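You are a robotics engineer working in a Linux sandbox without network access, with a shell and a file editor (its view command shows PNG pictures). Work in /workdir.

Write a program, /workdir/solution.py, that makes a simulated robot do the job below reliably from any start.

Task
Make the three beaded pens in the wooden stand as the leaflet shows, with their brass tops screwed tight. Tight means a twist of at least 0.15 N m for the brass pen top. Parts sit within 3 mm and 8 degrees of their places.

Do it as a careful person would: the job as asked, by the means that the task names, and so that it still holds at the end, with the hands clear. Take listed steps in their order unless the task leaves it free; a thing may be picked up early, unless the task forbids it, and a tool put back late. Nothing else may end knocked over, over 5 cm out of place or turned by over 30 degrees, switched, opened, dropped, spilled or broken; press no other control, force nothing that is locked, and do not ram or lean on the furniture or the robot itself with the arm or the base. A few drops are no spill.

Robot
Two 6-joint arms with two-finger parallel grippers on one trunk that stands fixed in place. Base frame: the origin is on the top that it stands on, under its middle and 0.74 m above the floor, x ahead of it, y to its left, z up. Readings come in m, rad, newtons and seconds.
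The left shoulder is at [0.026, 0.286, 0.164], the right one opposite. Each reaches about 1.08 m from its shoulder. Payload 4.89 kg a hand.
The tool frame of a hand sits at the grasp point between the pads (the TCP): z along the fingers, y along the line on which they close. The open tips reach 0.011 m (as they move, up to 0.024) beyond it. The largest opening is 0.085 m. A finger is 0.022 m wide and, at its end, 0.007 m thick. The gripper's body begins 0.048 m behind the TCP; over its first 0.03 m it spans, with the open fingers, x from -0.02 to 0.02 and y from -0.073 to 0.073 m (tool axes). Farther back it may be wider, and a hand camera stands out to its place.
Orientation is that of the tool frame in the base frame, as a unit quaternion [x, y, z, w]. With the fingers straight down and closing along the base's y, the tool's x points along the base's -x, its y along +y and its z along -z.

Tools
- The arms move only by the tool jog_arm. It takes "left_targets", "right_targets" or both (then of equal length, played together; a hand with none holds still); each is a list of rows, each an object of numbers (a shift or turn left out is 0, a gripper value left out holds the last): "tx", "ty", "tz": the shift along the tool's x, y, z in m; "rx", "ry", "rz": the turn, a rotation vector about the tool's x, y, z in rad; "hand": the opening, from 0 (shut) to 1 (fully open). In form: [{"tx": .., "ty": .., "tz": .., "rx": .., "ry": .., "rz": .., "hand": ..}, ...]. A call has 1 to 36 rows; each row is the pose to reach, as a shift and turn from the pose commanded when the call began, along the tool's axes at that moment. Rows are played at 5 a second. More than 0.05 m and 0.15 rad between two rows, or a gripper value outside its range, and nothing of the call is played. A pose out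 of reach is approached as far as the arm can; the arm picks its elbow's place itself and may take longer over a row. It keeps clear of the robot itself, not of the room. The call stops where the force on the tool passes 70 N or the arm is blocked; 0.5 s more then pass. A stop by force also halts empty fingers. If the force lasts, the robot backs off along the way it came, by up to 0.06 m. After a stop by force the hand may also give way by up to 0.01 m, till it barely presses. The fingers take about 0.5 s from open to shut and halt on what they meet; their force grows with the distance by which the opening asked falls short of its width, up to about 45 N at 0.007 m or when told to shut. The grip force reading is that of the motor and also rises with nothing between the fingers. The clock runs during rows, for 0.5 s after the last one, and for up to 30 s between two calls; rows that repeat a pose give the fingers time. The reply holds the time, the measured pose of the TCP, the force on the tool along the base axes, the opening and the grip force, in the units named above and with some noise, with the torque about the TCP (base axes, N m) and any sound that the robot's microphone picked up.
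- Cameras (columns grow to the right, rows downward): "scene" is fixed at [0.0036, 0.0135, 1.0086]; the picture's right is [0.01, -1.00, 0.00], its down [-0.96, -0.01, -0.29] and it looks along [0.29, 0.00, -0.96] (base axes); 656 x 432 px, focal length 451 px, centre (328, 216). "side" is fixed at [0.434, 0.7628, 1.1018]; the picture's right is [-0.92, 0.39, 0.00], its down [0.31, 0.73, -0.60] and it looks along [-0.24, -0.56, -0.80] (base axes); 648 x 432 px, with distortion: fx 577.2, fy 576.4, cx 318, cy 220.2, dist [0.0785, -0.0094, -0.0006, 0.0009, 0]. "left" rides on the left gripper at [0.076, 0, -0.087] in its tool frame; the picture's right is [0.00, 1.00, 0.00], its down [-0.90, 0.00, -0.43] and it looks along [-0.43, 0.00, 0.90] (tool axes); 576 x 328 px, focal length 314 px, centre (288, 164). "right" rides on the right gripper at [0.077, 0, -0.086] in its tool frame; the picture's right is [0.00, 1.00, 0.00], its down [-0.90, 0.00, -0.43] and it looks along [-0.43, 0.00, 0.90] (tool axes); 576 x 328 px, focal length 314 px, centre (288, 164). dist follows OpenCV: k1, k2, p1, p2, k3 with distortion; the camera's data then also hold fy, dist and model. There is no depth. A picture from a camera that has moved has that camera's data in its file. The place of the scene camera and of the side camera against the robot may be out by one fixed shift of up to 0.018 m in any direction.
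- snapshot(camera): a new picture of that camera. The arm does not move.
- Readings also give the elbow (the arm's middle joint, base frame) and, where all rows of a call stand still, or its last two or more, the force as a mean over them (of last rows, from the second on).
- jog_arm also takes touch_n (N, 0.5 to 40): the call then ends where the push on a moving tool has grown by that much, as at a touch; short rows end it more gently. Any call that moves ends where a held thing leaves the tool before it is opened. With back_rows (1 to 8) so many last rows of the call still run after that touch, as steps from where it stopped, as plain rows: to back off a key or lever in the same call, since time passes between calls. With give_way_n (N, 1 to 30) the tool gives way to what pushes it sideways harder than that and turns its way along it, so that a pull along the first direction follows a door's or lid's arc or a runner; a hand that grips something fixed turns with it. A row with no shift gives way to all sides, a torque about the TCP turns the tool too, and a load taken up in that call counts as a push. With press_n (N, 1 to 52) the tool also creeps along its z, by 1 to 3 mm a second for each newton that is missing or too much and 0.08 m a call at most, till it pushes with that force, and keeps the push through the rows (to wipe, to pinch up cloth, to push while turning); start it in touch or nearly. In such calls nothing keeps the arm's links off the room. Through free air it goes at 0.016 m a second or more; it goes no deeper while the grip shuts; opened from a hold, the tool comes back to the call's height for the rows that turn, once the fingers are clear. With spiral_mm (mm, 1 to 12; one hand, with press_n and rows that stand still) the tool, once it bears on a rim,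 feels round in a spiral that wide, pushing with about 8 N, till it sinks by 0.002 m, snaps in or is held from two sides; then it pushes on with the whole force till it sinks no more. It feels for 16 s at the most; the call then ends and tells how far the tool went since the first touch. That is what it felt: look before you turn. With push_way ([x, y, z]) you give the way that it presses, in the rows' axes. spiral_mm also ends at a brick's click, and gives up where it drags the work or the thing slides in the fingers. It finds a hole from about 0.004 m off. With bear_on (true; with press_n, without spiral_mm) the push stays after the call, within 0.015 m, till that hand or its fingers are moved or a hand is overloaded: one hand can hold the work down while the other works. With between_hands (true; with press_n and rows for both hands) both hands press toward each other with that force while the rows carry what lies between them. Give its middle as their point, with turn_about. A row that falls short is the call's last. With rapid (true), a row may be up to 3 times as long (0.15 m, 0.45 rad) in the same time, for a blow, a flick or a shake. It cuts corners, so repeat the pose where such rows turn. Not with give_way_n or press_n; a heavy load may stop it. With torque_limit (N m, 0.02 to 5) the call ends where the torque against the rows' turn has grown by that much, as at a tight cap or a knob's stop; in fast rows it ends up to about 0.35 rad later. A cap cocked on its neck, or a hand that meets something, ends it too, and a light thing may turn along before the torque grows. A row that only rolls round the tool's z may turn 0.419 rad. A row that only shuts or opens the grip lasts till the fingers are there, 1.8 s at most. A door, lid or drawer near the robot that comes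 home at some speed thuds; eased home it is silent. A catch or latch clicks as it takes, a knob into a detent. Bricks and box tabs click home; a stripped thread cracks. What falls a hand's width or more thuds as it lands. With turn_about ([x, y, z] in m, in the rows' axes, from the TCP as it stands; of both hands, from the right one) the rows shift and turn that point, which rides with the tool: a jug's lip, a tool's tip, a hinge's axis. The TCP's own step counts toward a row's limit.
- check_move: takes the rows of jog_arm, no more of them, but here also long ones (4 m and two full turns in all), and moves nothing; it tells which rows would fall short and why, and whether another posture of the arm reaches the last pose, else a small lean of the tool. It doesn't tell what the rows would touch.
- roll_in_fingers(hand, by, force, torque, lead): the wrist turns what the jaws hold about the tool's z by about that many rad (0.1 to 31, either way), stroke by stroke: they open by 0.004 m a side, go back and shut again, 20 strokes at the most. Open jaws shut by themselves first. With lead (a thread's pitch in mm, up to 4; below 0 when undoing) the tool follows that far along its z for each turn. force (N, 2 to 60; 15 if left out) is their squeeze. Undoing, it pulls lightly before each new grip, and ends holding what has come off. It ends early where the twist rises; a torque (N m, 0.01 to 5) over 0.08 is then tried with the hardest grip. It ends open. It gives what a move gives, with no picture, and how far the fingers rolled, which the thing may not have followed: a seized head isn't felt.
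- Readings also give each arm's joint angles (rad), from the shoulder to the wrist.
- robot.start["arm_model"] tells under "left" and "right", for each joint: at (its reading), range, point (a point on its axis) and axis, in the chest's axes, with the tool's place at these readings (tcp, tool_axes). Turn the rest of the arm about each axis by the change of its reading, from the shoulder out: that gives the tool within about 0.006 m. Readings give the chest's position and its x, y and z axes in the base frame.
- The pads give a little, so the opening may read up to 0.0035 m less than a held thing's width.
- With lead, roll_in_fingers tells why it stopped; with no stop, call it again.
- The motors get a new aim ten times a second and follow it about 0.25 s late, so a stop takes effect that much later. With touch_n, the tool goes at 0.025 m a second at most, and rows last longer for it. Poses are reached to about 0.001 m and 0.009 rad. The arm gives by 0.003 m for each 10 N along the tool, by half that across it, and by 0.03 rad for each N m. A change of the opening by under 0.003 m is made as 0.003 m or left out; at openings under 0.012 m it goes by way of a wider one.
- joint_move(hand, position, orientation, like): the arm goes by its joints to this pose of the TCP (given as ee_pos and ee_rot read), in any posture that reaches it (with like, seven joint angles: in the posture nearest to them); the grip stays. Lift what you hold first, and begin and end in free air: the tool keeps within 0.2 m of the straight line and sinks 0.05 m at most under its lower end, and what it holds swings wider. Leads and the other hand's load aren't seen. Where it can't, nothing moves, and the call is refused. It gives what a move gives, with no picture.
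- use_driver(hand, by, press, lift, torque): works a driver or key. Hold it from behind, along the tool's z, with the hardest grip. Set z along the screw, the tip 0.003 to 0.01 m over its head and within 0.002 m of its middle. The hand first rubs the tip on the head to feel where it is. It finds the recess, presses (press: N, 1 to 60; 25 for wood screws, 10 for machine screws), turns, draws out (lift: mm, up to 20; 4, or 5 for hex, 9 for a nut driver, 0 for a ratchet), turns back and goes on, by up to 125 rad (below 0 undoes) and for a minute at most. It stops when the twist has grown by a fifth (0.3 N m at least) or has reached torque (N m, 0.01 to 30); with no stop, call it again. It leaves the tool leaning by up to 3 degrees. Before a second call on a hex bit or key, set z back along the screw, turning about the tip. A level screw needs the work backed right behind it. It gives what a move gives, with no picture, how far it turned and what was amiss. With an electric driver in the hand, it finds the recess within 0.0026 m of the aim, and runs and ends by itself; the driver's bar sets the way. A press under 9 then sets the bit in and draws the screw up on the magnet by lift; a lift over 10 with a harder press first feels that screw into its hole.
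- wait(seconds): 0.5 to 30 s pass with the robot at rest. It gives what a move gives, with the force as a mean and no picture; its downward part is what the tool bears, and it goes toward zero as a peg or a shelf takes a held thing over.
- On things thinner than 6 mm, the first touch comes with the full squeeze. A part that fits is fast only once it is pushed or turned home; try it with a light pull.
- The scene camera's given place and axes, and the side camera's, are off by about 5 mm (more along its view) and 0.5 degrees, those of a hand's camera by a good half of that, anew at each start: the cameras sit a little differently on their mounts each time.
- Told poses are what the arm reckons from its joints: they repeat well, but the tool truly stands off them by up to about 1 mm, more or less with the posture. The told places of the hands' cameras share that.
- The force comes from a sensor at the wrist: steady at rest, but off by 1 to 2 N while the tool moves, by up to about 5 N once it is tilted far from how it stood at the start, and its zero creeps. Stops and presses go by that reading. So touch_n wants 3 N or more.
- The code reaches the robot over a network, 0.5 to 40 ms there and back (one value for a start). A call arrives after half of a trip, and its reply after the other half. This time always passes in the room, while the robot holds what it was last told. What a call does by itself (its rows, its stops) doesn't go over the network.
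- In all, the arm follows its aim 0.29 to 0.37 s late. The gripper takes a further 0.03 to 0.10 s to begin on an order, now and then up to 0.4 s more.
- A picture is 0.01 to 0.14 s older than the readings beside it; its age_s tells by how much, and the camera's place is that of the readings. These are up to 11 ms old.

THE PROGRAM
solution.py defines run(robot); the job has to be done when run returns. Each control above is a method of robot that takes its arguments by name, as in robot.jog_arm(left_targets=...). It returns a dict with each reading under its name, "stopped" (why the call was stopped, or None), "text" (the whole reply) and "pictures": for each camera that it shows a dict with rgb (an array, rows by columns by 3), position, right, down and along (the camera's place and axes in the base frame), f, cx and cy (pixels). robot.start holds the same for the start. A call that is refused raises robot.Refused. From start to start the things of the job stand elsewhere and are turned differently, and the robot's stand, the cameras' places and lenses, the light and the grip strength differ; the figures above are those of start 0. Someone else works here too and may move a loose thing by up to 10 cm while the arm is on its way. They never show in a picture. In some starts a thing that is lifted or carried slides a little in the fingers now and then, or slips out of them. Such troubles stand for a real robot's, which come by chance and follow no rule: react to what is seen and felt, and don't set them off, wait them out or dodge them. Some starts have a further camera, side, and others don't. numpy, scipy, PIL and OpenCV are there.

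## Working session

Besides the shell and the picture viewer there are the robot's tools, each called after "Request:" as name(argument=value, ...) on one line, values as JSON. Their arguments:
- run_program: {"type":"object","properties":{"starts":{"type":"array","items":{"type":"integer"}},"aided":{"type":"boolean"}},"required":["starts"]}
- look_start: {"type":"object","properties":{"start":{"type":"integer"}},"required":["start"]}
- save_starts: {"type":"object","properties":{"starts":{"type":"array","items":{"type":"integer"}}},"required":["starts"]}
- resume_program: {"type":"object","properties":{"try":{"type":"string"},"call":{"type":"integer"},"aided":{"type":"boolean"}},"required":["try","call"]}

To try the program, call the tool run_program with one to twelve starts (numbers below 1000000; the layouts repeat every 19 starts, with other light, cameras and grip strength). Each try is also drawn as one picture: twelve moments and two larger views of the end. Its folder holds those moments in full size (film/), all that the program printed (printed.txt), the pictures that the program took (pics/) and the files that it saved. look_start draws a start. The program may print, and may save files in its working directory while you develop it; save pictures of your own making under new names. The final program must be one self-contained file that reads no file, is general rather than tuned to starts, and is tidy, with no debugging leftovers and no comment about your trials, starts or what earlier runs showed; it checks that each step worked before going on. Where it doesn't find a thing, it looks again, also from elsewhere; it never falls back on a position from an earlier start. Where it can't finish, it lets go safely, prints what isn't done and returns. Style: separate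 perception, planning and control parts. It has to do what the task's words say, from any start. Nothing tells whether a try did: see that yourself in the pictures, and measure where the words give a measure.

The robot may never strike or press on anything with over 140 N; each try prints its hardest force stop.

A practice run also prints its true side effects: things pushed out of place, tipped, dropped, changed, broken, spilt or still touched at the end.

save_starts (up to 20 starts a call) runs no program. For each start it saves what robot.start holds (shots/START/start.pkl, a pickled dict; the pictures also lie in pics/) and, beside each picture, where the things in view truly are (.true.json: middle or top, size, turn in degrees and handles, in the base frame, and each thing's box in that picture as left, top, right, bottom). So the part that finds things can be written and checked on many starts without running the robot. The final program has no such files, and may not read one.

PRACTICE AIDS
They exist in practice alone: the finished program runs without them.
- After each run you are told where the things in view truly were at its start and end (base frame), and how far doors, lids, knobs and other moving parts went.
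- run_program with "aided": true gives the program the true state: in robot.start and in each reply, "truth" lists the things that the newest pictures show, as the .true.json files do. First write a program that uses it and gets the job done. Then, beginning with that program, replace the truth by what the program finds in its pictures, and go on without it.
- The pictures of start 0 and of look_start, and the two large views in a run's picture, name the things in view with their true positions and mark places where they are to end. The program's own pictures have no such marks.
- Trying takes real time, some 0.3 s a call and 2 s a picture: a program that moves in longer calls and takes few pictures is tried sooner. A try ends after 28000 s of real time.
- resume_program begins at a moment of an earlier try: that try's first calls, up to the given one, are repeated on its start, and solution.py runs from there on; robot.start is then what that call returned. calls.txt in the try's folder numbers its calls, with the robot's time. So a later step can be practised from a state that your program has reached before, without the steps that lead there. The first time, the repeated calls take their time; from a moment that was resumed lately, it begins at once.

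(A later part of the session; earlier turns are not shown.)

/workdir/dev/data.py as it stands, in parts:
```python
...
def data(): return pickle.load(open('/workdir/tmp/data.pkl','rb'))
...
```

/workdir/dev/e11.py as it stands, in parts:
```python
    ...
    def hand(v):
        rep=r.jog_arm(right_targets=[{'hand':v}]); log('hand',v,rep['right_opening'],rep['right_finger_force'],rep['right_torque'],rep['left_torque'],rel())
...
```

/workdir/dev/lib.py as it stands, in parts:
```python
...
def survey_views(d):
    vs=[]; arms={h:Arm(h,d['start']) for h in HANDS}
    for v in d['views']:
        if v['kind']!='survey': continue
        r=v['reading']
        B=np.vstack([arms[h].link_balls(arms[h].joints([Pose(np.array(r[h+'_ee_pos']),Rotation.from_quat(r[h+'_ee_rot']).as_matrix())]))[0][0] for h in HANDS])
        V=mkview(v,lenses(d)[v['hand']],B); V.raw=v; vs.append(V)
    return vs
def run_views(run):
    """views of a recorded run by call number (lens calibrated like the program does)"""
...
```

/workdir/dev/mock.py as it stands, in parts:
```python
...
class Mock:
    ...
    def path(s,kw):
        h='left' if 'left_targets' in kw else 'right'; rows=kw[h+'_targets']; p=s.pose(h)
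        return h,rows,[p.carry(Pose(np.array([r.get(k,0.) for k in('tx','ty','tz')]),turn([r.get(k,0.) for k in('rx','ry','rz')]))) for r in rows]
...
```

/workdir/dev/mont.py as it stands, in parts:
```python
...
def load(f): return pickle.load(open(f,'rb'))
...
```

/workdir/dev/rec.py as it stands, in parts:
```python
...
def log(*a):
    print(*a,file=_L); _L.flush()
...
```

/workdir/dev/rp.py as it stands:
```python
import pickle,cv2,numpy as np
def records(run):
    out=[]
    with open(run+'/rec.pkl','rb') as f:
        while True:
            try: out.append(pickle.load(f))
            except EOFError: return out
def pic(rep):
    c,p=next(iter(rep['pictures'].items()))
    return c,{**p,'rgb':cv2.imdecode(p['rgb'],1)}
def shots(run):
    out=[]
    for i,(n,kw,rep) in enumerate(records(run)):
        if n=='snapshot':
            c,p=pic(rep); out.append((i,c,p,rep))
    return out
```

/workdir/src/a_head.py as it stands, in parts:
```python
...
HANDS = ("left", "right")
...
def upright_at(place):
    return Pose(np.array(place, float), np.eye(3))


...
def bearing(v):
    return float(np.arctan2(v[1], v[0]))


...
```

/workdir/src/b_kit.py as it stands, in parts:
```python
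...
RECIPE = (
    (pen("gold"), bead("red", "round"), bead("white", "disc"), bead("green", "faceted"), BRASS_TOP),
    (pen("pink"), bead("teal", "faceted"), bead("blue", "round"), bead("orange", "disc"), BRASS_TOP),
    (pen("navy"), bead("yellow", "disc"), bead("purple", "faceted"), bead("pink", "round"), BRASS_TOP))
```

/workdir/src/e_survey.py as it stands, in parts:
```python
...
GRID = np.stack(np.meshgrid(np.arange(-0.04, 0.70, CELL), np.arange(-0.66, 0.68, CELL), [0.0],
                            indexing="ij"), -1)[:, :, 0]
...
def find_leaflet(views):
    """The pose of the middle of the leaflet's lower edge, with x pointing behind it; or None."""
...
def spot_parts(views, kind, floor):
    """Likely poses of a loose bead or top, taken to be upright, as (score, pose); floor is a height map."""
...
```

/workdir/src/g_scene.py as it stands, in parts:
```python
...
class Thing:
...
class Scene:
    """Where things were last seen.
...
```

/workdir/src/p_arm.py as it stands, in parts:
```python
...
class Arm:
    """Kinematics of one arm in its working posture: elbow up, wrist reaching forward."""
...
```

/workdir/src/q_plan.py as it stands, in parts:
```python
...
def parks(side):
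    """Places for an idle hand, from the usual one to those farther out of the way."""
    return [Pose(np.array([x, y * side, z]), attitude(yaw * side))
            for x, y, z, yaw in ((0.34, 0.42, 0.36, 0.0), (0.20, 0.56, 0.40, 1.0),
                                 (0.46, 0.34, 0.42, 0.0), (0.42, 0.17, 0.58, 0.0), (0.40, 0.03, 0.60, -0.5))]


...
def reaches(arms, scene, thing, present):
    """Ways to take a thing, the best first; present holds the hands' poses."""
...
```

```bash
cd /workdir; cat > tmp/l1.py <<'E'
import sys,glob; sys.path.insert(0,'dev')
from rp import *
import numpy as np
r=records('runs/025_start8')
for i in range(504,518):
    n,kw,rep=r[i]
    if n=='jog_arm': print(i,rep['time'],rep['left_ee_pos'],rep['left_contact_force'],rep['left_torque'],rep['left_opening'],rep['left_finger_force'])
    if rep.get('truth'): print(i,n,[(t['name'][:9],t['centre'],t.get('tilt')) for t in rep['truth'] if any(k in t['name'] for k in('red','white','gold'))])
E
python3 tmp/l1.py | cut -c1-220 | uniq -f2
cat > tmp/l2.py <<'E'
import sys,glob,re; sys.path.insert(0,'dev')
from rp import *
import numpy as np
D=[]
for run in sorted(glob.glob('runs/025_start*')):
    r=records(run); L=open(run+'/log.txt').read()
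    for m in re.finditer(r'#(\d+) t\d+ take (\w+) opening ([\d.]+)',L):
        i,h=int(m[1]),m[2]
        f=lambda k:r[k][2][h+'_contact_force'][2]
        if float(m[3])>12: D.append((f(i)-f(i-3),f(i-2)-f(i-3),run[5:],i,m[3]))
d=np.array([x[0] for x in D]); print(len(d),d.mean(),d.std()); print([ (round(x[0],1),)+x[2:] for x in sorted(D)[:8]])
print(r[i][2]['text'][-700:])
E
python3 tmp/l2.py
```

```text
504 803.2 [0.3103, 0.0654, 0.0705] [-0.3, -1.2, 0.9] [0.15, -0.25, -0.1] 0.0285 0.1
504 jog_arm [('red round', [0.299, 0.056, 0.104], 0), ('white dis', [0.303, 0.057, 0.117], 0), ('gold bead', [0.302, 0.057, 0.075], 0)]
505 804.3 [0.3104, 0.0653, 0.0706] [0.0, -1.7, 1.6] [0.12, -0.29, -0.05] 0.0096 40.0
505 jog_arm [('red round', [0.299, 0.056, 0.104], 0), ('white dis', [0.301, 0.057, 0.117], 1), ('gold bead', [0.302, 0.057, 0.075], 0)]
507 808.6 [0.3104, 0.0653, 0.0706] [0.1, -2.0, 1.7] [0.12, -0.3, -0.05] 0.0096 39.9
507 jog_arm [('red round', [0.299, 0.056, 0.104], 0), ('white dis', [0.302, 0.057, 0.117], 1), ('gold bead', [0.302, 0.057, 0.075], 0)]
510 814.9 [0.3104, 0.0653, 0.0706] [-0.3, -1.4, 1.8] [0.11, -0.3, -0.02] 0.0096 39.8
510 jog_arm [('red round', [0.299, 0.062, 0.104], 0), ('white dis', [0.302, 0.057, 0.117], 4), ('gold bead', [0.302, 0.057, 0.075], 0)]
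511 snapshot [('red round', [0.299, 0.062, 0.104], 0), ('white dis', [0.301, 0.057, 0.117], 4), ('gold bead', [0.302, 0.057, 0.075], 0)]
512 check_move [('red round', [0.298, 0.062, 0.104], 0), ('white dis', [0.301, 0.057, 0.117], 4), ('gold bead', [0.302, 0.057, 0.075], 0)]
513 816.6 [0.3104, 0.0653, 0.0706] [-0.2, -1.8, 1.7] [0.11, -0.28, -0.05] 0.0096 40.2
513 jog_arm [('red round', [0.001, 0.239, 0.01], 154), ('white dis', [0.302, 0.057, 0.101], 0), ('gold bead', [0.302, 0.057, 0.075], 0)]
514 818.1 [0.3104, 0.0653, 0.0706] [-0.5, -1.8, 1.9] [0.14, -0.32, -0.04] 0.0096 39.3
514 jog_arm [('red round', [0.004, 0.309, 0.009], 114), ('white dis', [0.302, 0.057, 0.101], 0), ('gold bead', [0.302, 0.057, 0.075], 0)]
515 820.8 [0.3103, 0.0653, 0.0706] [-0.4, -1.8, 1.6] [0.12, -0.28, -0.05] 0.0096 39.5
515 jog_arm [('red round', [0.004, 0.309, 0.009], 114), ('white dis', [0.302, 0.057, 0.101], 0), ('gold bead', [0.302, 0.057, 0.075], 0)]
516 821.9 [0.3103, 0.0654, 0.0706] [-0.3, -1.2, 1.7] [0.1, -0.29, -0.06] 0.0096 40.1
516 jog_arm [('red round', [0.004, 0.309, 0.009], 114), ('white dis', [0.302, 0.057, 0.101], 0), ('gold bead', [0.302, 0.057, 0.075], 0)]
517 826.8 [0.3103, 0.0653, 0.0706] [-0.6, -1.8, 2.2] [0.18, -0.33, -0.07] 0.0096 39.6
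517 jog_arm [('red round', [0.004, 0.309, 0.009], 114), ('white dis', [0.302, 0.057, 0.101], 0), ('gold bead', [0.302, 0.057, 0.075], 0)]
111 -0.6054054054054054 0.5350486780646314
[(-2.0, '025_start15', 487, '15.6'), (-2.0, '025_start24', 414, '15.7'), (-1.8, '025_start20', 385, '16.0'), (-1.6, '025_start20', 184, '23.5'), (-1.6, '025_start6', 122, '17.3'), (-1.6, '025_start20', 414, '16.0'), (-1.5, '025_start24', 365, '18.1'), (-1.5, '025_start8', 428, '15.6')]
0]
left_contact_force: [-1.2, 0.7, -0.1]
left_torque: [-0.08, -0.21, -0.02]
left_opening: 0.0156
left_finger_force: 40.3
left_joint angles: [0.857, -0.096, 0.0, 2.461, 2.365, 1.567, -0.988]
left_elbow: [0.0278, 0.446, 0.587]
right_ee_pos: [0.3406, -0.4191, 0.3605]
right_ee_rot: [-0.002, 1.0, -0.002, -0.002]
right_contact_force: [0.1, 0.1, 0.2]
right_torque: [0.02, 0.03, -0.01]
right_opening: 0.0405
right_finger_force: 0.0
right_joint angles: [-0.49, -0.586, 0.0, 1.939, 1.351, 1.574, -0.496]
right_elbow: [-0.144, -0.3031, 0.5181]
left joints allow a turn about the tool's z of: [1.92, -4.014]
chest position: [-0.0, -0.0001, 0.164]
chest axes: [[1.0, 0.0, 0.0], [0.0, 1.0, 0.0], [0.0, 0.0, 1.0]]
```

```bash
cd /workdir; cat > tmp/l3.py <<'E'
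import sys,glob,re; sys.path.insert(0,'dev')
from rp import *
import numpy as np
for run in sorted(glob.glob('runs/02[45]_start*')):
    r=records(run); last={}; out=[]
    for i,(n,kw,rep) in enumerate(r):
        if isinstance(rep,str) or not rep.get('truth'): continue
        T=rep['truth']; pens=[t for t in T if 'beadable' in t['name'] and t.get('tilt',0)<5]
        for t in T:
            if 'bead' in t['name'] and 'beadable' not in t['name'] and .095<t['centre'][2]<.133 and pens:
                d=min(np.hypot(*(np.array(t['centre'])-p['centre'])[:2]) for p in pens)
                if d<.012:
                    s=round(d*1000)
                    if s>=3 and last.get(t['name'])!=s or s<2 and last.get(t['name'],0)>=3: out.append((i,t['name'][:10],s,t['centre'][2])); last[t['name']]=s
    print(run[5:],out[:12])
r=records('runs/025_start8'); prev=None
for i,(n,kw,rep) in enumerate(r[:512]):
    if i>130 and not isinstance(rep,str) and rep.get('truth'):
        s=[(t['centre'],t.get('tilt'),t.get('turn',t.get('yaw'))) for t in rep['truth'] if any(k in t['name'] for k in('red','gold'))]
        if len(s)==2 and (s[0][0],s[1][0])!=prev: print(i,n,s); prev=(s[0][0],s[1][0])
E
python3 tmp/l3.py | cut -c1-200
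```

```text
024_start0 []
024_start1 []
024_start14 [(613, 'orange dis', 3, 0.131), (702, 'orange dis', 0, 0.131)]
024_start16 [(556, 'green face', 3, 0.129)]
024_start17 []
024_start18 []
024_start2 [(516, 'white disc', 3, 0.117), (517, 'white disc', 4, 0.117), (601, 'white disc', 1, 0.117), (772, 'green face', 3, 0.129), (776, 'white disc', 3, 0.117), (777, 'green face', 4, 0.129), (7
024_start3 []
024_start4 [(446, 'green face', 3, 0.129), (517, 'green face', 1, 0.129), (754, 'green face', 3, 0.129), (777, 'green face', 1, 0.129)]
024_start5 []
024_start7 []
024_start9 []
025_start0 []
025_start10 []
025_start11 []
025_start12 [(727, 'green face', 3, 0.129), (747, 'green face', 1, 0.129)]
025_start13 []
025_start15 []
025_start20 [(571, 'orange dis', 3, 0.131), (685, 'orange dis', 1, 0.131)]
025_start22 []
025_start24 [(567, 'orange dis', 3, 0.131), (585, 'orange dis', 1, 0.131), (743, 'orange dis', 3, 0.131), (757, 'orange dis', 1, 0.131)]
025_start35 []
025_start6 []
025_start8 [(438, 'red round ', 3, 0.104), (510, 'red round ', 6, 0.104)]
131 jog_arm [([0.304, 0.056, 0.104], 2, 1.0), ([0.303, 0.056, 0.075], 0, -30.0)]
132 jog_arm [([0.303, 0.056, 0.104], 0, 1.0), ([0.303, 0.057, 0.075], 0, -30.0)]
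220 jog_arm [([0.303, 0.056, 0.104], 1, 1.0), ([0.303, 0.056, 0.075], 0, -30.0)]
221 jog_arm [([0.303, 0.056, 0.104], 0, 1.0), ([0.303, 0.057, 0.075], 0, -30.0)]
356 jog_arm [([0.303, 0.056, 0.104], 0, 1.0), ([0.303, 0.056, 0.075], 0, -30.0)]
357 jog_arm [([0.303, 0.056, 0.104], 0, 1.0), ([0.303, 0.057, 0.075], 0, -30.0)]
437 jog_arm [([0.301, 0.057, 0.104], 1, -25.0), ([0.303, 0.057, 0.075], 1, -29.0)]
438 jog_arm [([0.299, 0.056, 0.104], 0, -25.0), ([0.302, 0.056, 0.075], 0, -29.0)]
468 jog_arm [([0.299, 0.056, 0.104], 0, -25.0), ([0.302, 0.057, 0.075], 0, -29.0)]
510 jog_arm [([0.299, 0.062, 0.104], 0, -96.0), ([0.302, 0.057, 0.075], 0, -29.0)]
```

```bash
cd /workdir; dev/C 025_start8 434 440; python3 - <<'E'
import sys,glob,re; sys.path.insert(0,'/workdir/dev')
from rp import *
import numpy as np
r=records('/workdir/runs/025_start8')
for i in range(433,441):
    print(i,[(t['name'][:5],t['centre'],t.get('tilt')) for t in r[i][2]['truth'] if abs(t['centre'][1]-.057)<.01 and abs(t['centre'][0]-.3)<.01])
print([ (round(x.get('tz',0)*1000,1)) for x in r[437][1]['left_targets']])
for run in ('024_start2',):
  r=records('/workdir/runs/'+run); prev=None
  for i in list(range(510,520))+[600,601,602]+list(range(770,len(r))):
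    s=[(t['name'][:5],t['centre'][:2],t.get('tilt')) for t in r[i][2].get('truth',[]) if any(k in t['name'] for k in('red','gold','white','green'))]
    if s!=prev and s: print(i,r[i][0],s); prev=s
E
```

```text
#434 snapshot {'camera': 'left'}
#435 jog_arm {'left_targets': "4 rows last {'tx': 0.0006, 'ty': 0.0004, 'tz': 0.0112, 'rx': 0.0102, 'ry': 0.0121, 'rz': 0.0031}"}
   t 692.8 [0.303, 0.0552, 0.1806] F [-0.8, 0.0, 0.3] T [0.0, -0.15, -0.02] o 0.0156
#436 jog_arm {'left_targets': "4 rows last {'ty': -0.0001, 'tz': 0.007}"}
   t 694.3 [0.3027, 0.0551, 0.1733] F [-0.9, 0.4, 0.2] T [-0.04, -0.17, -0.01] o 0.0156
#437 jog_arm {'left_targets': "10 rows last {'tx': 0.0001, 'ty': 0.0001, 'tz': 0.0072}", 'touch_n': 4.0}
   t 697.0 [0.3031, 0.0555, 0.1672] F [-1.4, 0.3, 2.3] T [-0.08, -0.2, -0.01] o 0.0159
#438 jog_arm {'left_targets': "1 rows last {'hand': 0.2919}"}
   t 698.1 [0.3032, 0.0555, 0.1662] F [-1.1, 0.4, 0.5] T [-0.06, -0.19, -0.02] o 0.0243
#439 jog_arm {'left_targets': "6 rows last {'tx': 0.0025, 'ty': 0.0001, 'tz': -0.0423}"}
   t 700.0 [0.3036, 0.0565, 0.2093] F [-0.9, 0.7, -0.1] T [-0.1, -0.16, -0.02] o 0.0243
#440 snapshot {'camera': 'left'}
433 [('red r', [0.303, 0.056, 0.104], 0), ('white', [0.303, 0.056, 0.117], 0), ('green', [0.303, 0.057, 0.129], 0), ('gold ', [0.303, 0.057, 0.075], 0), ('brass', [0.303, 0.056, 0.174], 2)]
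434 [('red r', [0.303, 0.056, 0.104], 0), ('white', [0.303, 0.056, 0.117], 0), ('green', [0.303, 0.057, 0.129], 0), ('gold ', [0.303, 0.057, 0.075], 0), ('brass', [0.303, 0.056, 0.174], 2)]
435 [('red r', [0.303, 0.056, 0.104], 0), ('white', [0.303, 0.056, 0.117], 0), ('green', [0.303, 0.057, 0.129], 0), ('gold ', [0.303, 0.057, 0.075], 0), ('brass', [0.304, 0.056, 0.162], 3)]
436 [('red r', [0.303, 0.056, 0.104], 0), ('white', [0.303, 0.056, 0.117], 0), ('green', [0.303, 0.057, 0.129], 0), ('gold ', [0.303, 0.057, 0.075], 0), ('brass', [0.304, 0.056, 0.155], 3)]
437 [('red r', [0.301, 0.057, 0.104], 1), ('white', [0.304, 0.057, 0.117], 1), ('green', [0.304, 0.057, 0.129], 1), ('gold ', [0.303, 0.057, 0.075], 1), ('brass', [0.304, 0.057, 0.149], 1)]
438 [('red r', [0.299, 0.056, 0.104], 0), ('white', [0.302, 0.057, 0.117], 1), ('green', [0.303, 0.057, 0.129], 1), ('gold ', [0.302, 0.056, 0.075], 0), ('brass', [0.303, 0.056, 0.149], 0)]
439 [('red r', [0.299, 0.056, 0.104], 0), ('white', [0.303, 0.056, 0.117], 1), ('green', [0.303, 0.056, 0.129], 1), ('gold ', [0.302, 0.056, 0.075], 0), ('brass', [0.302, 0.056, 0.149], 0)]
440 [('red r', [0.299, 0.056, 0.104], 0), ('white', [0.303, 0.056, 0.117], 1), ('green', [0.303, 0.056, 0.129], 1), ('gold ', [0.302, 0.056, 0.075], 0), ('brass', [0.302, 0.056, 0.149], 0)]
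[-0.3, 0.7, 1.7, 2.7, 3.7, 4.7, 5.7, 6.4, 7.2, 7.2]
510 snapshot [('red r', [0.23, 0.01], 0), ('white', [0.23, 0.01], 0), ('green', [0.23, 0.011], 0), ('gold ', [0.23, 0.01], 0)]
516 jog_arm [('red r', [0.231, 0.01], 0), ('white', [0.229, 0.008], 0), ('green', [0.23, 0.009], 1), ('gold ', [0.231, 0.01], 0)]
517 jog_arm [('red r', [0.229, 0.01], 2), ('white', [0.226, 0.008], 2), ('green', [0.227, 0.009], 2), ('gold ', [0.229, 0.01], 2)]
600 jog_arm [('red r', [0.229, 0.009], 2), ('white', [0.229, 0.008], 2), ('green', [0.228, 0.009], 2), ('gold ', [0.229, 0.01], 2)]
601 jog_arm [('red r', [0.229, 0.01], 2), ('white', [0.228, 0.009], 2), ('green', [0.228, 0.009], 2), ('gold ', [0.229, 0.01], 2)]
602 jog_arm [('red r', [0.229, 0.01], 2), ('white', [0.229, 0.009], 2), ('green', [0.228, 0.009], 2), ('gold ', [0.229, 0.01], 2)]
770 jog_arm [('red r', [0.23, 0.009], 3), ('white', [0.229, 0.008], 3), ('green', [0.229, 0.008], 3), ('gold ', [0.23, 0.01], 3)]
772 jog_arm [('red r', [0.23, 0.009], 3), ('white', [0.229, 0.008], 3), ('green', [0.229, 0.007], 3), ('gold ', [0.23, 0.01], 3)]
776 jog_arm [('red r', [0.23, 0.009], 3), ('white', [0.228, 0.008], 3), ('green', [0.229, 0.007], 3), ('gold ', [0.23, 0.01], 3)]
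777 jog_arm [('red r', [0.229, 0.009], 3), ('white', [0.228, 0.008], 3), ('green', [0.228, 0.007], 3), ('gold ', [0.23, 0.01], 3)]
779 jog_arm [('red r', [0.229, 0.008], 3), ('white', [0.228, 0.008], 3), ('green', [0.228, 0.007], 3), ('gold ', [0.23, 0.009], 3)]
850 jog_arm [('red r', [0.23, 0.008], 3), ('white', [0.228, 0.007], 3), ('green', [0.229, 0.007], 3), ('gold ', [0.23, 0.009], 3)]
867 jog_arm [('red r', [0.231, 0.011], 0), ('white', [0.23, 0.011], 0), ('green', [0.231, 0.01], 0), ('gold ', [0.231, 0.011], 0)]
868 jog_arm [('red r', [0.232, 0.011], 0), ('white', [0.231, 0.011], 0), ('green', [0.232, 0.011], 0), ('gold ', [0.231, 0.011], 0)]
```

```bash
cd /workdir; cat > tmp/l4.py <<'E'
import sys,glob,re; sys.path.insert(0,'dev')
from rp import *
import numpy as np
rows=[]
for run in sorted(glob.glob('runs/025_start*')):
    r=records(run); L=open(run+'/log.txt').read().split('\n')
    for k,l in enumerate(L):
        m=re.match(r'\s+#(\d+) t\d+ study_held was (\[.*?\]) now (\[.*?\]) tilt ([\d.]+) sup ([\d.]+).*ERR(\[.*?\]) ttilt (\d+)',l)
        if not m: continue
        fe=next((x for x in L[k:k+6] if 'feel_along' in x),None); dn=next((x for x in L[k:k+9] if 'DONE' in x),'')
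        if not fe or 'top' not in dn: continue
        i=int(re.search(r'#(\d+)',fe)[1]); j=int(m[1])
        def top(i):
            h='left' if ' left ' in fe else 'right'; p=np.array(r[i if r[i][0]=='jog_arm' else i-1][2][h+'_ee_pos'])
            T=r[i][2]['truth']
            t=min((t for t in T if 'top' in t['name']),key=lambda t:np.linalg.norm(t['centre']-p))
            pens=[q for q in T if 'beadable' in q['name'] and np.linalg.norm((np.array(q['centre'])-t['centre'])[:2])<.01]
            return t.get('tilt'),pens[0].get('tilt') if pens else None
        print(run[9:],j,'est',round(180-float(m[4]),1),'err',m[6],'true(top,pen) hover',top(j),'start',top(i-1),'in',top(i),'free',top(i+1),re.search(r'went.*?of',fe)[0][5:-3],re.search(r'F \[.*?\]',fe)[0])
E
python3 tmp/l4.py; grep -h as_gripped runs/025_start*/log.txt | awk '{print $7,$8,$9}' | awk -F'[][ ]' '{print $4}' | sort -n | awk '{a[NR]=$1} END{print a[1],a[int(NR*.1)],a[int(NR*.5)],a[int(NR*.9)],a[NR]}'
```

```text
start10 389 est 8.7 err [-0.9 0.3 -0.1] true(top,pen) hover (2, 0) start (9, 0) in (6, 0) free (0, 0) 5.3 F [-0.2, 1.1, 0.1]
start10 416 est 7.5 err [-1.2 -0.0 -0.9] true(top,pen) hover (3, 0) start (8, 0) in (6, 0) free (0, 0) 5.6 F [0.4, 0.5, 0.3]
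start10 449 est 2.2 err [0.3 -0.4 0.4] true(top,pen) hover (6, 0) start (6, 0) in (6, 0) free (0, 0) 5.3 F [0.9, 0.2, 0.2]
start12 444 est 3.5 err [0.2 0.5 -0.1] true(top,pen) hover (2, 0) start (3, 0) in (0, 0) free (0, 0) 6.8 F [-0.8, -1.1, 3.3]
start12 481 est 2.6 err [-0.2 -0.2 -0.1] true(top,pen) hover (0, 0) start (2, 0) in (0, 0) free (0, 0) 6.8 F [0.3, -0.8, 3.2]
start12 508 est 4.1 err [0.4 0.2 -0.2] true(top,pen) hover (2, 0) start (4, 0) in (0, 0) free (0, 0) 6.2 F [0.1, -0.3, 1.0]
start15 381 est 4.0 err [0.2 0.8 0.2] true(top,pen) hover (3, 0) start (4, 0) in (0, 0) free (0, 0) 5.9 F [-0.8, 0.0, 1.5]
start15 408 est 4.0 err [0.6 0.8 0.6] true(top,pen) hover (3, 0) start (4, 0) in (1, 1) free (0, 0) 5.8 F [-0.4, -0.3, 0.7]
start15 493 est 3.4 err [0.3 -0.1 -0.9] true(top,pen) hover (2, 0) start (4, 0) in (1, 1) free (1, 1) 6.3 F [-0.1, -0.7, 2.8]
start20 391 est 3.8 err [-0.0 -0.6 0.1] true(top,pen) hover (2, 0) start (4, 0) in (1, 0) free (2, 2) 6.1 F [1.4, 0.3, 3.4]
start20 420 est 3.1 err [-0.1 0.3 0.1] true(top,pen) hover (1, 0) start (3, 0) in (1, 1) free (2, 2) 6.7 F [-0.3, -0.6, 3.9]
start20 449 est 4.2 err [0.1 -0.5 -0.6] true(top,pen) hover (2, 0) start (4, 0) in (0, 0) free (0, 0) 6.4 F [0.5, 0.0, 3.0]
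start22 391 est 1.9 err [-1.2 0.5 -0.2] true(top,pen) hover (0, 0) start (2, 0) in (0, 0) free (0, 0) 6.4 F [-0.6, -0.4, 2.8]
start22 460 est 1.1 err [-0.3 0.5 -0.7] true(top,pen) hover (0, 0) start (1, 0) in (0, 0) free (0, 0) 6.3 F [0.0, -1.1, 1.8]
start22 487 est 1.2 err [-0.8 0.0 -0.3] true(top,pen) hover (1, 0) start (1, 0) in (0, 0) free (0, 0) 6.5 F [-0.8, -0.9, 3.1]
start24 424 est 3.0 err [-0.4 0.1 0.1] true(top,pen) hover (2, 0) start (3, 0) in (1, 1) free (0, 0) 6.3 F [-0.1, 1.3, 3.3]
start24 457 est 1.8 err [-0.4 -0.3 -0.2] true(top,pen) hover (1, 0) start (2, 0) in (1, 0) free (2, 2) 6.8 F [0.2, 1.0, 3.5]
start24 493 est 2.2 err [0.1 -0.3 0.3] true(top,pen) hover (7, 0) start (7, 0) in (7, 0) free (7, 0) 4.8 F [0.8, 0.8, 1.0]
start8 434 est 3.3 err [-0.1 -0.0 -0.5] true(top,pen) hover (2, 0) start (3, 0) in (1, 1) free (0, 0) 6.4 F [-1.4, 0.3, 2.3]
start8 463 est 2.4 err [0.7 0.3 -0.1] true(top,pen) hover (1, 0) start (2, 0) in (0, 0) free (0, 0) 6.7 F [0.8, -0.6, 3.4]
start8 492 est 2.9 err [-0.0 -0.2 0.1] true(top,pen) hover (3, 0) start (3, 0) in (0, 0) free (0, 0) 6.2 F [-1.1, 0.6, 3.1]
-4.8 -2.1 -0.5 0.3 1.0
```

```bash
cd /workdir
sed -e "s/'top' not in dn/KIND not in dn/; s/if 'top' in t\['name'\]/if KIND in t['name']/; s/^rows=\[\]/KIND=sys.argv[1]/" tmp/l4.py > tmp/l5.py; for k in round disc faceted; do echo $k; python3 tmp/l5.py $k | sed -E 's/.*est ([0-9.]+).*hover \(([0-9]+),.*start \(([0-9]+),.*/\1:\2>\3/' | tr '\n' ' '; echo; done; python3 - <<'E'
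import sys,glob,re; sys.path.insert(0,'/workdir/dev')
from rp import *
r=records('/workdir/runs/025_start35'); prev=None
for i in range(303,len(r)):
    s=[(t['centre'],t.get('tilt')) for t in r[i][2].get('truth',[]) if 'green' in t['name']]
    if s and s!=prev: print(i,r[i][0],s); prev=s
E
grep -n "def run_views" -A22 dev/lib.py; grep -n "^def " dev/lib.py
```

```text
round
2.1:1>2 1.3:3>1 0.6:7>6 2.1:1>2 1.4:0>1 1.7:1>2 3.0:1>2 1.3:179>179 1.9:1>1 4.7:1>5 2.3:1>2 1.2:1>2 1.6:3>2 3.9:2>4 2.9:1>3 1.0:5>5 2.3:1>2 2.8:3>3 2.7:8>3 3.1:5>3 17.0:2>1 3.3:180>177 2.1:1>2 3.8:0>4 5.6:1>6 
disc
0.5:1>1 0.6:2>1 0.7:1>1 0.3:2>0 0.5:1>0 0.5:1>0 0.6:1>1 0.5:1>1 0.9:1>1 0.6:1>0 1.2:1>1 1.3:1>1 0.8:1>1 0.2:1>0 1.3:1>1 1.5:3>2 0.7:0>0 0.8:2>1 1.0:1>1 0.7:1>0 16.0:3>2 2.2:2>2 0.5:177>180 0.5:2>0 1.1:0>1 0.5:1>1 0.8:1>1 
faceted
2.2:2>2 2.1:3>1 0.8:2>1 0.1:1>0 16.1:1>1 1.7:1>1 1.6:0>1 0.4:1>1 0.2:3>1 1.5:0>1 0.3:0>0 15.3:1>2 1.1:1>1 1.2:1>1 14.9:1>2 0.4:0>0 2.1:1>2 1.3:2>1 0.4:178>180 1.1:3>1 0.3:1>1 2.4:4>3 0.3:0>0 0.7:0>0 0.5:0>0 
303 snapshot [([0.095, 0.27, 0.007], 0)]
304 jog_arm [([0.095, 0.27, 0.046], 0)]
306 jog_arm [([0.295, -0.174, 0.224], 16)]
307 jog_arm [([0.085, -0.199, 0.03], 94)]
308 check_move [([0.075, -0.191, 0.023], 97)]
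68:def run_views(run):
69-    """views of a recorded run by call number (lens calibrated like the program does)"""
70-    r=records('/workdir/runs/'+run); last=r[0][2]; S={}
71-    for i,(n,kw,rep) in enumerate(r):
72-        if isinstance(rep,dict) and 'left_ee_pos' in rep: last=rep
73-        if n=='snapshot':
74-            c,p=pic(rep); S[i]=(c,Shot(p,Pose(np.array(last[c+'_ee_pos']),Rotation.from_quat(last[c+'_ee_rot']).as_matrix()),last[c+'_opening']),rep.get('truth'))
75-    f='/workdir/tmp/lens_%s.pkl'%run
76-    if not os.path.exists(f):
77-        L={h:calibrate([s for c,s,_ in S.values() if c==h][:3]) for h in HANDS}
78-        pickle.dump({h:(tuple(l.mount),l.cast) for h,l in L.items()},open(f,'wb'))
79-    L={h:Lens(Pose(*m),c) for h,(m,c) in pickle.load(open(f,'rb')).items()}
80-    class Lazy(dict):
81-        def __missing__(s,i):
82-            V=View(S[i][1],L[S[i][0]]); V.truth=S[i][2]; V.name=S[i][0]; s[i]=V; return V
83-    out=Lazy(); out.numbers=list(S); return out
84-def sheet(V,nums,cols=3):
85-    ims=[]
86-    for i in nums:
87-        im=V[i].rgb.astype(np.uint8).copy(); cv2.putText(im,'%d %s'%(i,V[i].name),(4,16),0,0.55,(255,0,0),2); ims.append(im)
88-    while len(ims)%cols: ims.append(ims[0]*0)
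89-    cv2.imwrite('/workdir/tmp/a.png',np.vstack([np.hstack(ims[i:i+cols]) for i in range(0,len(ims),cols)])[...,::-1])
6:def mkview(v,lens=None,balls=np.empty((0,4))): return View(Shot(v['pic'],Pose(v['p'],v['R']),v['opening'],balls),lens)
7:def draw(view,traces,pose,centre,half=35,z=5,gamma=0.7,label=''):
16:def kind_of(name):
22:def lenses(d):
36:def views_of(d,kind=None,hand=None):
42:def edgepts(t,pose,reach=2):
45:def hulldist(V,pose,pts,E):
50:def ortho(V,pose,xr,yr,res=0.00025,grid=0.01,gamma=.8):
60:def survey_views(d):
68:def run_views(run):
84:def sheet(V,nums,cols=3):
```

```bash
cd /workdir; sed -n 1,135p src/c_view.py
```

```text
# =============================================================================
# Perception: pictures
# =============================================================================

# Hues as (log red/green, log blue/green) against the table's, and how pale a sheen may make them.
HUES = {
    "table": (-0.01, 0.01, 1.0), "white": (0.08, 0.01, 1.0), "board": (0.20, -0.23, 0.65),
    "walnut": (0.35, -0.19, 0.65), "red": (1.15, 0.07, 0.6), "pink": (0.50, 0.12, 0.6),
    "orange": (0.70, -0.52, 0.65), "yellow": (0.28, -0.80, 0.55), "purple": (0.36, 0.57, 0.5),
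    "blue": (-0.26, 0.46, 0.45), "teal": (-0.41, -0.05, 0.55), "green": (-0.42, -0.34, 0.45),
    "navy": (0.08, 0.25, 0.55), "brass": (0.35, -0.90, 0.5), "gold": (0.45, -0.90, 0.6)}
LOOKALIKES = ({"yellow", "brass", "gold"}, {"blue", "navy"})
HUE_STEP, HUE_CELLS = 0.0125, 256


def hue_of(rgb):
    return np.log((rgb[..., [0, 2]] + 6.0) / (rgb[..., 1:2] + 6.0))


@functools.cache
def hue_tables():
    """For each colour, a table over all hues of how surely they are that colour."""
    scale = (np.arange(HUE_CELLS) - HUE_CELLS // 2) * HUE_STEP
    white = np.array(HUES["white"][:2])
    hues = np.stack(np.meshgrid(scale, scale, indexing="ij"), -1) - white
    fits = {}
    for name, (*hue, palest) in HUES.items():
        full = hue - white
        strength = np.clip(hues @ full / max(full @ full, 1e-9), palest, 1.6 if palest < 1 else 1)
        spread = 0.03 + 0.08 * length(full) * strength
        miss = np.linalg.norm(hues - strength[..., None] * full, axis=-1) / spread
        fits[name] = (1 + miss ** 2 / 4) ** -3
    tables = {}
    for name, fit in fits.items():
        alike = next((group for group in LOOKALIKES if name in group), {name})
        rivals = sum(f for rival, f in fits.items() if rival not in alike)
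        tables[name] = (fit / (fit + rivals + 0.002)).astype(np.float32)
    return tables


class Lens(NamedTuple):
    """A hand camera's pose in the tool frame, and the hue that it gives the table."""
    mount: Pose
    cast: np.ndarray = np.zeros(2)


def finger_blocks(opening):
    """Convex pieces of the fingers in the tool frame."""
    gap, tip = opening / 2, tip_reach(opening)
    pad = list(itertools.product((-0.011, 0.011), (gap, gap + 0.007), (tip, tip - 0.038)))
    back = list(itertools.product((-0.008, 0.008), (gap + 0.002, gap + 0.013), (tip - 0.010, tip - 0.038)))
    link = list(itertools.product((-0.015, 0.015), (gap + 0.002, gap + 0.030), (tip - 0.036, tip - 0.055)))
    return [np.array(block) * [1, side, 1] for block in (pad, back, link) for side in (1, -1)]


class Shot(NamedTuple):
    """A picture of a hand camera, that hand's pose and opening, and balls that cover the arms."""
    picture: dict
    hand: Pose
    opening: float
    arms: np.ndarray = np.empty((0, 4))


class View:
    """A shot, with the means to relate it to the base frame. The fingers are masked, and the arms up to a depth."""

    def __init__(self, shot, lens, depth=np.inf):
        picture, self.hand, self.opening, arms = shot
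        self.camera = self.hand.carry(lens.mount)
        self.focal, self.centre = picture["f"], np.array([picture["cx"], picture["cy"]]) - 0.5
        self.rgb = picture["rgb"].astype(np.float32)
        cells = (hue_of(cv2.GaussianBlur(self.rgb, (0, 0), 0.7)) - lens.cast) / HUE_STEP + HUE_CELLS // 2
        self.hue_cells = tuple(np.moveaxis(np.clip(cells.round(), 0, HUE_CELLS - 1).astype(np.uint8), -1, 0))
        self.free = np.ones(self.rgb.shape[:2], np.float32)
        for block in finger_blocks(self.opening):
            self.hide(self.hand.to_base(block))
        fronts = self.camera.to_local(arms[:, :3])[:, 2] - arms[:, 3]
        for ball in arms[(fronts > 0) & (fronts < depth)]:
            rim = circle(ball[3], 0, 12)
            self.hide(ball[:3] + np.vstack([rim, rim[:, [2, 0, 1]], rim[:, [0, 2, 1]]]))

    def in_hand(self):
        """The same view, related to the tool frame instead."""
        twin = copy.copy(self)
        twin.hand, twin.camera = ORIGIN, self.hand.inverse().carry(self.camera)
        return twin

    def project(self, points):
        local = self.camera.to_local(points)
        return self.centre + self.focal * local[..., :2] / np.maximum(local[..., 2:], 1e-3)

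    def scale(self, point):
        """Pixels to the metre at a point."""
        return self.focal / self.camera.to_local(point)[..., 2]

    def hide(self, body):
        """Mark the picture of a convex body as not to be looked at."""
        hull = cv2.convexHull(np.clip(self.project(body), -1e4, 1e4).round().astype(np.int32))
        cv2.fillConvexPoly(self.free, hull, 0)

    def without(self, bodies):
        """The same view with some bodies hidden."""
        twin = copy.copy(self)
        twin.free = self.free.copy()
        for body in bodies:
            twin.hide(body)
        return twin

    def likeness(self, colour):
        return hue_tables()[colour][self.hue_cells]

    def holes(self):
        """High in small dark spots."""
        grey = cv2.GaussianBlur(self.rgb.sum(-1), (0, 0), 0.6) + 10
        around = cv2.morphologyEx(grey, cv2.MORPH_CLOSE, cv2.getStructuringElement(cv2.MORPH_ELLIPSE, (17, 17)))
        return np.clip(2 * (1 - grey / around), 0, 1)

    def streaks(self):
        """High in thin upright lines of any colour."""
        smooth = cv2.GaussianBlur(self.rgb, (0, 0), 0.7)
        around = ndimage.median_filter(smooth, (1, 19, 1))
        return np.clip(4 * np.linalg.norm(smooth - around, axis=-1) / (np.linalg.norm(around, axis=-1) + 40), 0, 1)

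    def shows(self, points):
        return sample(self.free, self.project(points)) > 0.99


def sample(image, uv):
    """The image at the given pixel places; zero outside of it."""
    places = np.asarray(uv, np.float32)
    values = cv2.remap(image, places.reshape(len(places), -1, 2), None, cv2.INTER_LINEAR)
    return values.reshape(places.shape[:-1] + image.shape[2:])
```

```bash
cd /workdir; cat > tmp/g1.py <<'E'
import sys; sys.path.insert(0,'/workdir/dev')
from lib import *
V=run_views('025_start35')
k=[x for p in RECIPE for x in p if x.colour=='green'][0]
for i in V.numbers:
    if i>310:
        l=spot_parts([V[i]],k,np.zeros(GRID.shape[:2]))
        l=[(round(s,2),np.round(p.p[:2],3).tolist()) for s,p in l if p.p[0]<.12 and p.p[1]<-.05 and s>.2]
        if l: print(i,l)
E
python3 tmp/g1.py; sed -n 1,154p src/q_path.py
```

```text
# =============================================================================
# Planning: clear paths
# =============================================================================

@dataclass
class Obstacles:
    """Boxes (pose, half sizes) and rods (end, end, radius) on the table top."""
    boxes: list = field(default_factory=list)
    rods: list = field(default_factory=list)
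    FAR = 0.06

    def gaps(self, balls):
        """For each ball, its distance to the nearest obstacle, or FAR if that is less."""
        *centres, radii = balls.reshape(-1, 4).T
        centres, gap = np.array(centres), np.full(len(radii), self.FAR)
        for pose, half in self.boxes:
            beyond = np.abs(pose.R.T @ (centres - pose.p[:, None])) - half[:, None]
            outside = np.linalg.norm(np.maximum(beyond, 0), axis=0)
            gap = np.minimum(gap, outside + np.minimum(beyond.max(0), 0) - radii)
        low = np.flatnonzero(centres[2] - radii < self.FAR + max((max(a[2], b[2]) + r for a, b, r in self.rods), default=0))
        centres, radii = centres[:, low], radii[low]
        for a, b, radius in self.rods:
            rel, span = centres - np.reshape(a, (3, 1)), np.subtract(b, a)
            rel -= np.outer(span, np.clip(span @ rel / max(span @ span, 1e-12), 0, 1))
            gap[low] = np.minimum(gap[low], np.sqrt(np.einsum("ij,ij->j", rel, rel)) - radius - radii)
        return gap.reshape(balls.shape[:-1])

    def around(self, place, reach):
        """Without the rods that stand farther than reach from a place."""
        return Obstacles(self.boxes, [(a, b, r) for a, b, r in self.rods
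                                      if length((a + b)[:2] / 2 - place[:2]) - length((a - b)[:2]) / 2 < reach])


TRUNK = Obstacles(
    boxes=[(upright_at([-0.02, 0.0, 0.095]), np.array([0.10, 0.028, 0.02]))],
    rods=[((0.0, 0.0, 0.0), (0.0, 0.0, 0.04), 0.052), ((0.0, 0.0, 0.1), (-0.22, 0.0, 1.0), 0.026)])


def ball_gaps(a, b):
    """Per posture, the least gap between two sets of balls."""
    a, b = a.astype(np.float32), b.astype(np.float32)
    gaps = -2 * a[..., :3] @ b[..., :3].transpose(0, 2, 1)
    gaps += (a[..., :3] ** 2).sum(-1)[:, :, None] + (b[..., :3] ** 2).sum(-1)[:, None, :] + 1e-6
    return ((np.sqrt(gaps) - b[:, None, :, 3]).min(2) - a[..., 3]).min(1)


def line(a, b, step=0.015, twist=0.1):
    """Poses on the straight way from a to b, both included."""
    vector = turn_between(a.R, b.R)
    count = int(max(length(b.p - a.p) / step, length(vector) / twist)) + 2
    return [Pose(a.p + s * (b.p - a.p), a.R @ turn(s * vector)) for s in np.linspace(0, 1, count)]


class Room:
    """The free room of one arm, given the obstacles and where the other arm stands."""
    TRAVEL_HEIGHTS = (0.0, 0.09, 0.15, 0.21, 0.27, 0.33, 0.40, 0.48)
    TRAVEL_MARGIN = 0.014
    ROBOT_MARGIN = 0.008
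    STOPS = np.array(list(itertools.product((0.22, 0.30, 0.38, 0.46), np.linspace(-0.4, 0.4, 9), (0.12, 0.20, 0.30))))

    def __init__(self, arms, hand, state, partner, obstacles):
        self.arm, self.obstacles = arms[hand], obstacles
        self.hand = np.vstack([hand_balls(state.opening), state.load])
        self.mate = arms[other(hand)].balls(partner)

    def gaps(self, poses):
        """Per pose: the gap to the things on the table, and the gap within the robot.

        The second is also small near the ends of the joints, and negative beyond them.
        """
        q = self.arm.joints(poses)
        inner, outer = self.arm.link_balls(np.nan_to_num(q))
        hand = carried(self.hand, poses)
        whole = np.concatenate([hand, outer, inner[:, Arm.FOOT_BALLS:]], 1)
        things = np.minimum(self.obstacles.gaps(whole).min(1), (outer[..., 2] - outer[..., 3]).min(1))
        return things, np.min([
            ball_gaps(np.concatenate([hand, outer[:, -6:]], 1), inner),
            ball_gaps(hand[:, self.hand[:, 2] > -0.2], outer[:, 3:13]),
            ball_gaps(whole, self.mate), TRUNK.gaps(whole).min(1), 0.4 * (self.arm.slack(q) - 0.02)], axis=0)

    def sights(self, poses, place):
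        """Per pose, by how much the camera's line of sight to a place clears the robot and other things."""
        cameras = carried(np.array([[*CAMERA_PLACE, 0.0]]), poses)
        rays = cameras + np.linspace(0.1, 0.9, 17)[:, None] * ([*place, 0.0] - cameras)
        inner, _ = self.arm.link_balls(self.arm.joints(poses))
        fingers = carried(self.hand[self.hand[:, 2] > -0.06], poses)
        beside = np.linalg.norm(rays[..., :2] - place[:2], axis=-1) > 0.025
        return np.min([ball_gaps(rays, inner), ball_gaps(rays, self.mate), 2 * ball_gaps(rays, fingers),
                       np.where(beside, self.obstacles.gaps(rays), np.inf).min(1)], axis=0)

    def clearance(self, poses):
        """The least gap to the things along a path; -1 where the arm cannot follow it."""
        things, robot = self.gaps(poses)
        jump = np.abs(np.diff(self.arm.joints(poses), axis=0)).max(initial=0)
        return float(things.min()) if robot.min() > self.ROBOT_MARGIN and jump < 1 else -1.0

    def _swing(self, a, b):
        """The way from a to b with every joint turning evenly."""
        qa, qb = self.arm.joints([a, b])
        if self.arm.slack(np.array([qa, qb])).min() < 0:
            return None
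        count = int(np.abs((qb - qa) * [3, 3, 3, 1, 1, 1]).max() / 0.1) + 2
        return self.arm.poses(np.linspace(qa, qb, count))

    def routes(self, start, goal):
        """Ways from start to goal as lists of legs (up, across, down), the lowest first.

        Going up and down, the arm need only keep the room that it has at the start and the goal.
        """
        things, robot = self.gaps([start, goal])
        if things[1] < 0 or robot[1] < self.ROBOT_MARGIN:
            return
        rising, sinking = np.minimum(things - 0.001, self.TRAVEL_MARGIN)
        own = np.clip(robot.min() - 0.004, -0.02, 2 * self.ROBOT_MARGIN)

        def keeps(leg, margin):
            return leg is not None and (np.min(self.gaps(leg), axis=1) >= [margin, own]).all()

        for za, zb in dict.fromkeys((max(start.p[2], z), max(goal.p[2], z)) for z in self.TRAVEL_HEIGHTS):
            a, b = start.at_height(za), goal.at_height(zb)
            rise = [line(start, a)] if za > start.p[2] else []
            sink = [line(b, goal)] if zb > goal.p[2] else []
            if not (all(keeps(leg, rising) for leg in rise) and all(keeps(leg, sinking) for leg in sink)):
                return
            if keeps(across := self._swing(a, b), self.TRAVEL_MARGIN):
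                yield rise + [across] + sink

    def detours(self, start, goal):
        """Ways from start to goal by one stop in the open, the shortest first."""
        stops = [Pose(p, R) for p in self.STOPS for R in (start.R, goal.R)]
        roomy = np.min(self.gaps(stops), axis=0) > 0.025
        stops = sorted(itertools.compress(stops, roomy),
                       key=lambda stop: length(stop.p - start.p) ** 2 + length(stop.p - goal.p) ** 2)
        for stop in stops[:80] if self.clearance([goal]) > 0 else ():
            out = next(self.routes(start, stop), None)
            if out and (on := next(self.routes(stop, goal), None)):
                yield out + on


def timed(leg, step, twist):
    """The poses of a leg at the rows' beat: at most step and twist a row, eased at both ends."""
    cost = np.cumsum([0] + [max(length(b.p - a.p) / step, length(turn_between(a.R, b.R)) / twist, 1e-6)
                            for a, b in zip(leg, leg[1:])])
    rows = np.arange(int(cost[-1]) + 3)
    speed = np.minimum(1, np.minimum(rows + 1, rows[::-1] + 0.4) / 2.2)
    marks = np.cumsum(speed) / speed.sum() * cost[-1]
    poses = []
    for at in np.interp(marks, cost, np.arange(len(leg))):
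        k = min(int(at), len(leg) - 2)
        a, b, s = leg[k], leg[k + 1], at - k
        poses.append(Pose(a.p + s * (b.p - a.p), a.R @ turn(s * turn_between(a.R, b.R))))
    return poses
```

```bash
cd /workdir; cat > tmp/g1.py <<'E'
import sys; sys.path.insert(0,'/workdir/dev')
from lib import *
V=run_views('025_start35')
def bp(v,u,w,z=0.0):
    d=v.camera.R@np.array([(u-v.centre[0])/v.focal,(w-v.centre[1])/v.focal,1]); return np.round(v.camera.p+d*(z-v.camera.p[2])/d[2],3)
print('bead',bp(V[340],322,310,.008),'top',bp(V[340],387,281,.008))
print('table edge',bp(V[322],430,300),bp(V[322],500,262),'left edge',bp(V[331],520,10),bp(V[331],465,222),'wall foot',bp(V[331],300,228),'right wall',bp(V[313],85,5),bp(V[313],130,220))
print('right base',[bp(V[322],*p) for p in ((517,100),(540,55),(560,138))])
E
python3 tmp/g1.py; grep -n "FOOT_BALLS" -B2 -A22 src/p_arm.py | sed -n '/def link_balls/,+24p'; python3 - <<'E'
import json
for s in (0,16):
    import pickle
    d=pickle.load(open(f'/workdir/shots/{s}/start.pkl','rb')); print(s,list(d['pictures']),[d['arm_model'][h]['joints'][0] if 'joints' in d['arm_model'][h] else None for h in ('left',)])
E
```

```text
bead [-0.062 -0.177  0.008] top [ 0.057 -0.233  0.008]
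table edge [-0.228 -0.119 -0.   ] [-0.201 -0.255  0.   ] left edge [0.26  0.729 0.   ] [0.567 0.737 0.   ] wall foot [0.578 0.471 0.   ] right wall [ 0.257 -0.69   0.   ] [ 0.569 -0.704 -0.   ]
right base [array([ 0.075, -0.349,  0.   ]), array([ 0.119, -0.388,  0.   ]), array([-0.012, -0.388,  0.   ])]
0 ['scene', 'right', 'left', 'side'] [None]
16 ['scene', 'right', 'left', 'side'] [None]
```

View /workdir/start0/pics/000_scene.png

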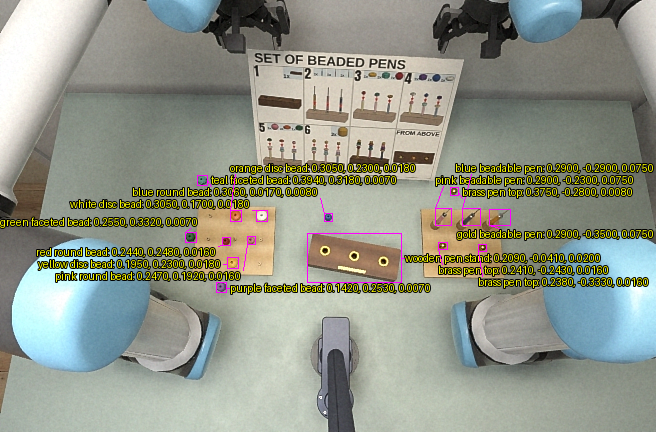

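```bash
cd /workdir
cat > tmp/reach.py <<'E'
import sys,pickle; sys.path.insert(0,'/workdir/dev')
from lib import *
st=pickle.load(open('/workdir/shots/0/start.pkl','rb'))
arms={h:Arm(h,st) for h in HANDS}
sc=Scene(); sc.leaflet=upright_at([0.46,0,0]); 
k=RECIPE[0][1]
pres={h:parks(arms[h].side)[0] for h in HANDS}
ys=np.arange(0.7,-0.71,-0.05)
print('      '+''.join('%3d'%round(y*100/5) for y in ys))
for x in np.arange(0.6,-0.21,-0.05):
    row=''
    for y in ys:
        t=Thing(k,upright_at([x,y,0.008])); sc.loose=[t]
        w=reaches(arms,sc,t,pres); hs={r.hand[0] for r in w}
        row+='%3s'%(''.join(sorted(hs)) or '.')
    print('%5.2f '%x+row,flush=True)
E
OMP_NUM_THREADS=1 timeout 550 python3 tmp/reach.py
```

```text
       14 13 12 11 10  9  8  7  6  5  4  3  2  1  0 -1 -2 -3 -4 -5 -6 -7 -8 -9-10-11-12-13-14
 0.60   l  l  l  l  l  l  l  l  l  l  .  .  .  .  .  .  .  .  .  r  r  r  r  r  r  r  r  r  r
 0.55   l  l  l  l  l lr lr lr lr lr  .  .  .  .  .  .  .  .  . lr lr lr lr lr  r  r  r  r  r
 0.50   l  l  l  l lr lr lr lr lr lr  .  .  .  .  .  .  .  .  . lr lr lr lr lr lr  r  r  r  r
 0.45   l  l  l  l lr lr lr lr lr lr  .  .  .  .  .  .  .  .  . lr lr lr lr lr lr  r  r  r  r
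 0.40   l  l  l lr lr lr lr lr lr lr lr lr lr lr lr lr lr lr lr lr lr lr lr lr lr lr  r  r  r
 0.35   l  l  l lr lr lr lr lr lr lr lr lr lr lr lr lr lr lr lr lr lr lr lr lr lr lr  r  r  r
 0.30   l  l  l lr lr lr lr lr lr lr lr lr lr lr lr lr lr lr lr lr lr lr lr lr lr lr  r  r  r
 0.25   l  l  l lr lr lr lr lr lr lr lr lr lr lr lr lr lr lr lr lr lr lr lr lr lr lr  r  r  r
 0.20   l  l  l lr lr lr lr lr lr lr lr lr lr lr lr lr lr lr lr lr lr lr lr lr lr lr  r  r  r
 0.15   l  l  l lr lr  .  . lr lr lr lr lr lr lr lr lr lr lr lr lr lr lr  .  . lr lr  r  r  r
 0.10   l  l  l  l  .  .  .  . lr lr lr lr lr lr lr lr lr lr lr lr lr  .  .  .  .  r  r  r  r
 0.05   l  l  l  l  .  .  .  . lr lr lr lr lr  .  .  . lr lr lr lr lr  .  .  .  .  r  r  r  r
-0.00   l  l  l  l  .  .  .  . lr lr lr lr lr  .  .  . lr lr lr lr lr  .  .  .  .  r  r  r  r
-0.05   l  l  l  l  l  . lr lr lr lr lr lr lr  .  .  . lr lr lr lr lr lr lr  .  r  r  r  r  r
-0.10   l  l  l  l  l  l lr lr lr lr lr lr lr  l  .  r lr lr lr lr lr lr lr  r  r  r  r  r  r
-0.15   l  l  l  l  l  l lr lr lr lr lr lr lr lr lr lr lr lr lr lr lr lr lr  r  r  r  r  r  r
-0.20   l  l  l  l  l  l lr lr lr lr lr lr lr lr lr lr lr lr lr lr lr lr lr  r  r  r  r  r  r
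```

```bash
cd /workdir; cat > tmp/tab.py <<'E'
import sys,pickle; sys.path.insert(0,'/workdir/dev')
from lib import *
from data import data
D=data(); ims=[]
for s in (0,2,6,9,11,16):
    d=D[s]; V=survey_views(d); lf=find_leaflet(V); print(s,np.round(lf.p,3),round(bearing(lf.R[:,0]),3))
    p=pickle.load(open(f'/workdir/shots/{s}/start.pkl','rb'))['pictures']['scene']
    im=np.ascontiguousarray(p['rgb']).copy(); R=np.array([p['right'],p['down'],p['along']])
    P=lf.p*[1,1,0]+np.array([[.22,.715,0],[.22,-.715,0],[-.58,-.715,0],[-.58,.715,0]])
    q=(P-p['position'])@R.T; uv=(q[:,:2]/q[:,2:]*p['f']+[p['cx'],p['cy']]).astype(np.int32)
    cv2.polylines(im,[uv],True,(255,0,0),1); ims.append(cv2.resize(im,(440,290)))
cv2.imwrite('/workdir/tmp/a.png',np.vstack([np.hstack(ims[:3]),np.hstack(ims[3:])])[...,::-1])
E
python3 tmp/tab.py
```

```text
0 [ 0.41  -0.024  0.   ] -0.038
2 [ 0.399 -0.062  0.   ] -0.045
6 [ 0.506 -0.017  0.   ] -0.029
9 [0.494 0.023 0.   ] -0.005
11 [ 0.509 -0.109  0.   ] 0.019
16 [0.359 0.044 0.   ] -0.052
```

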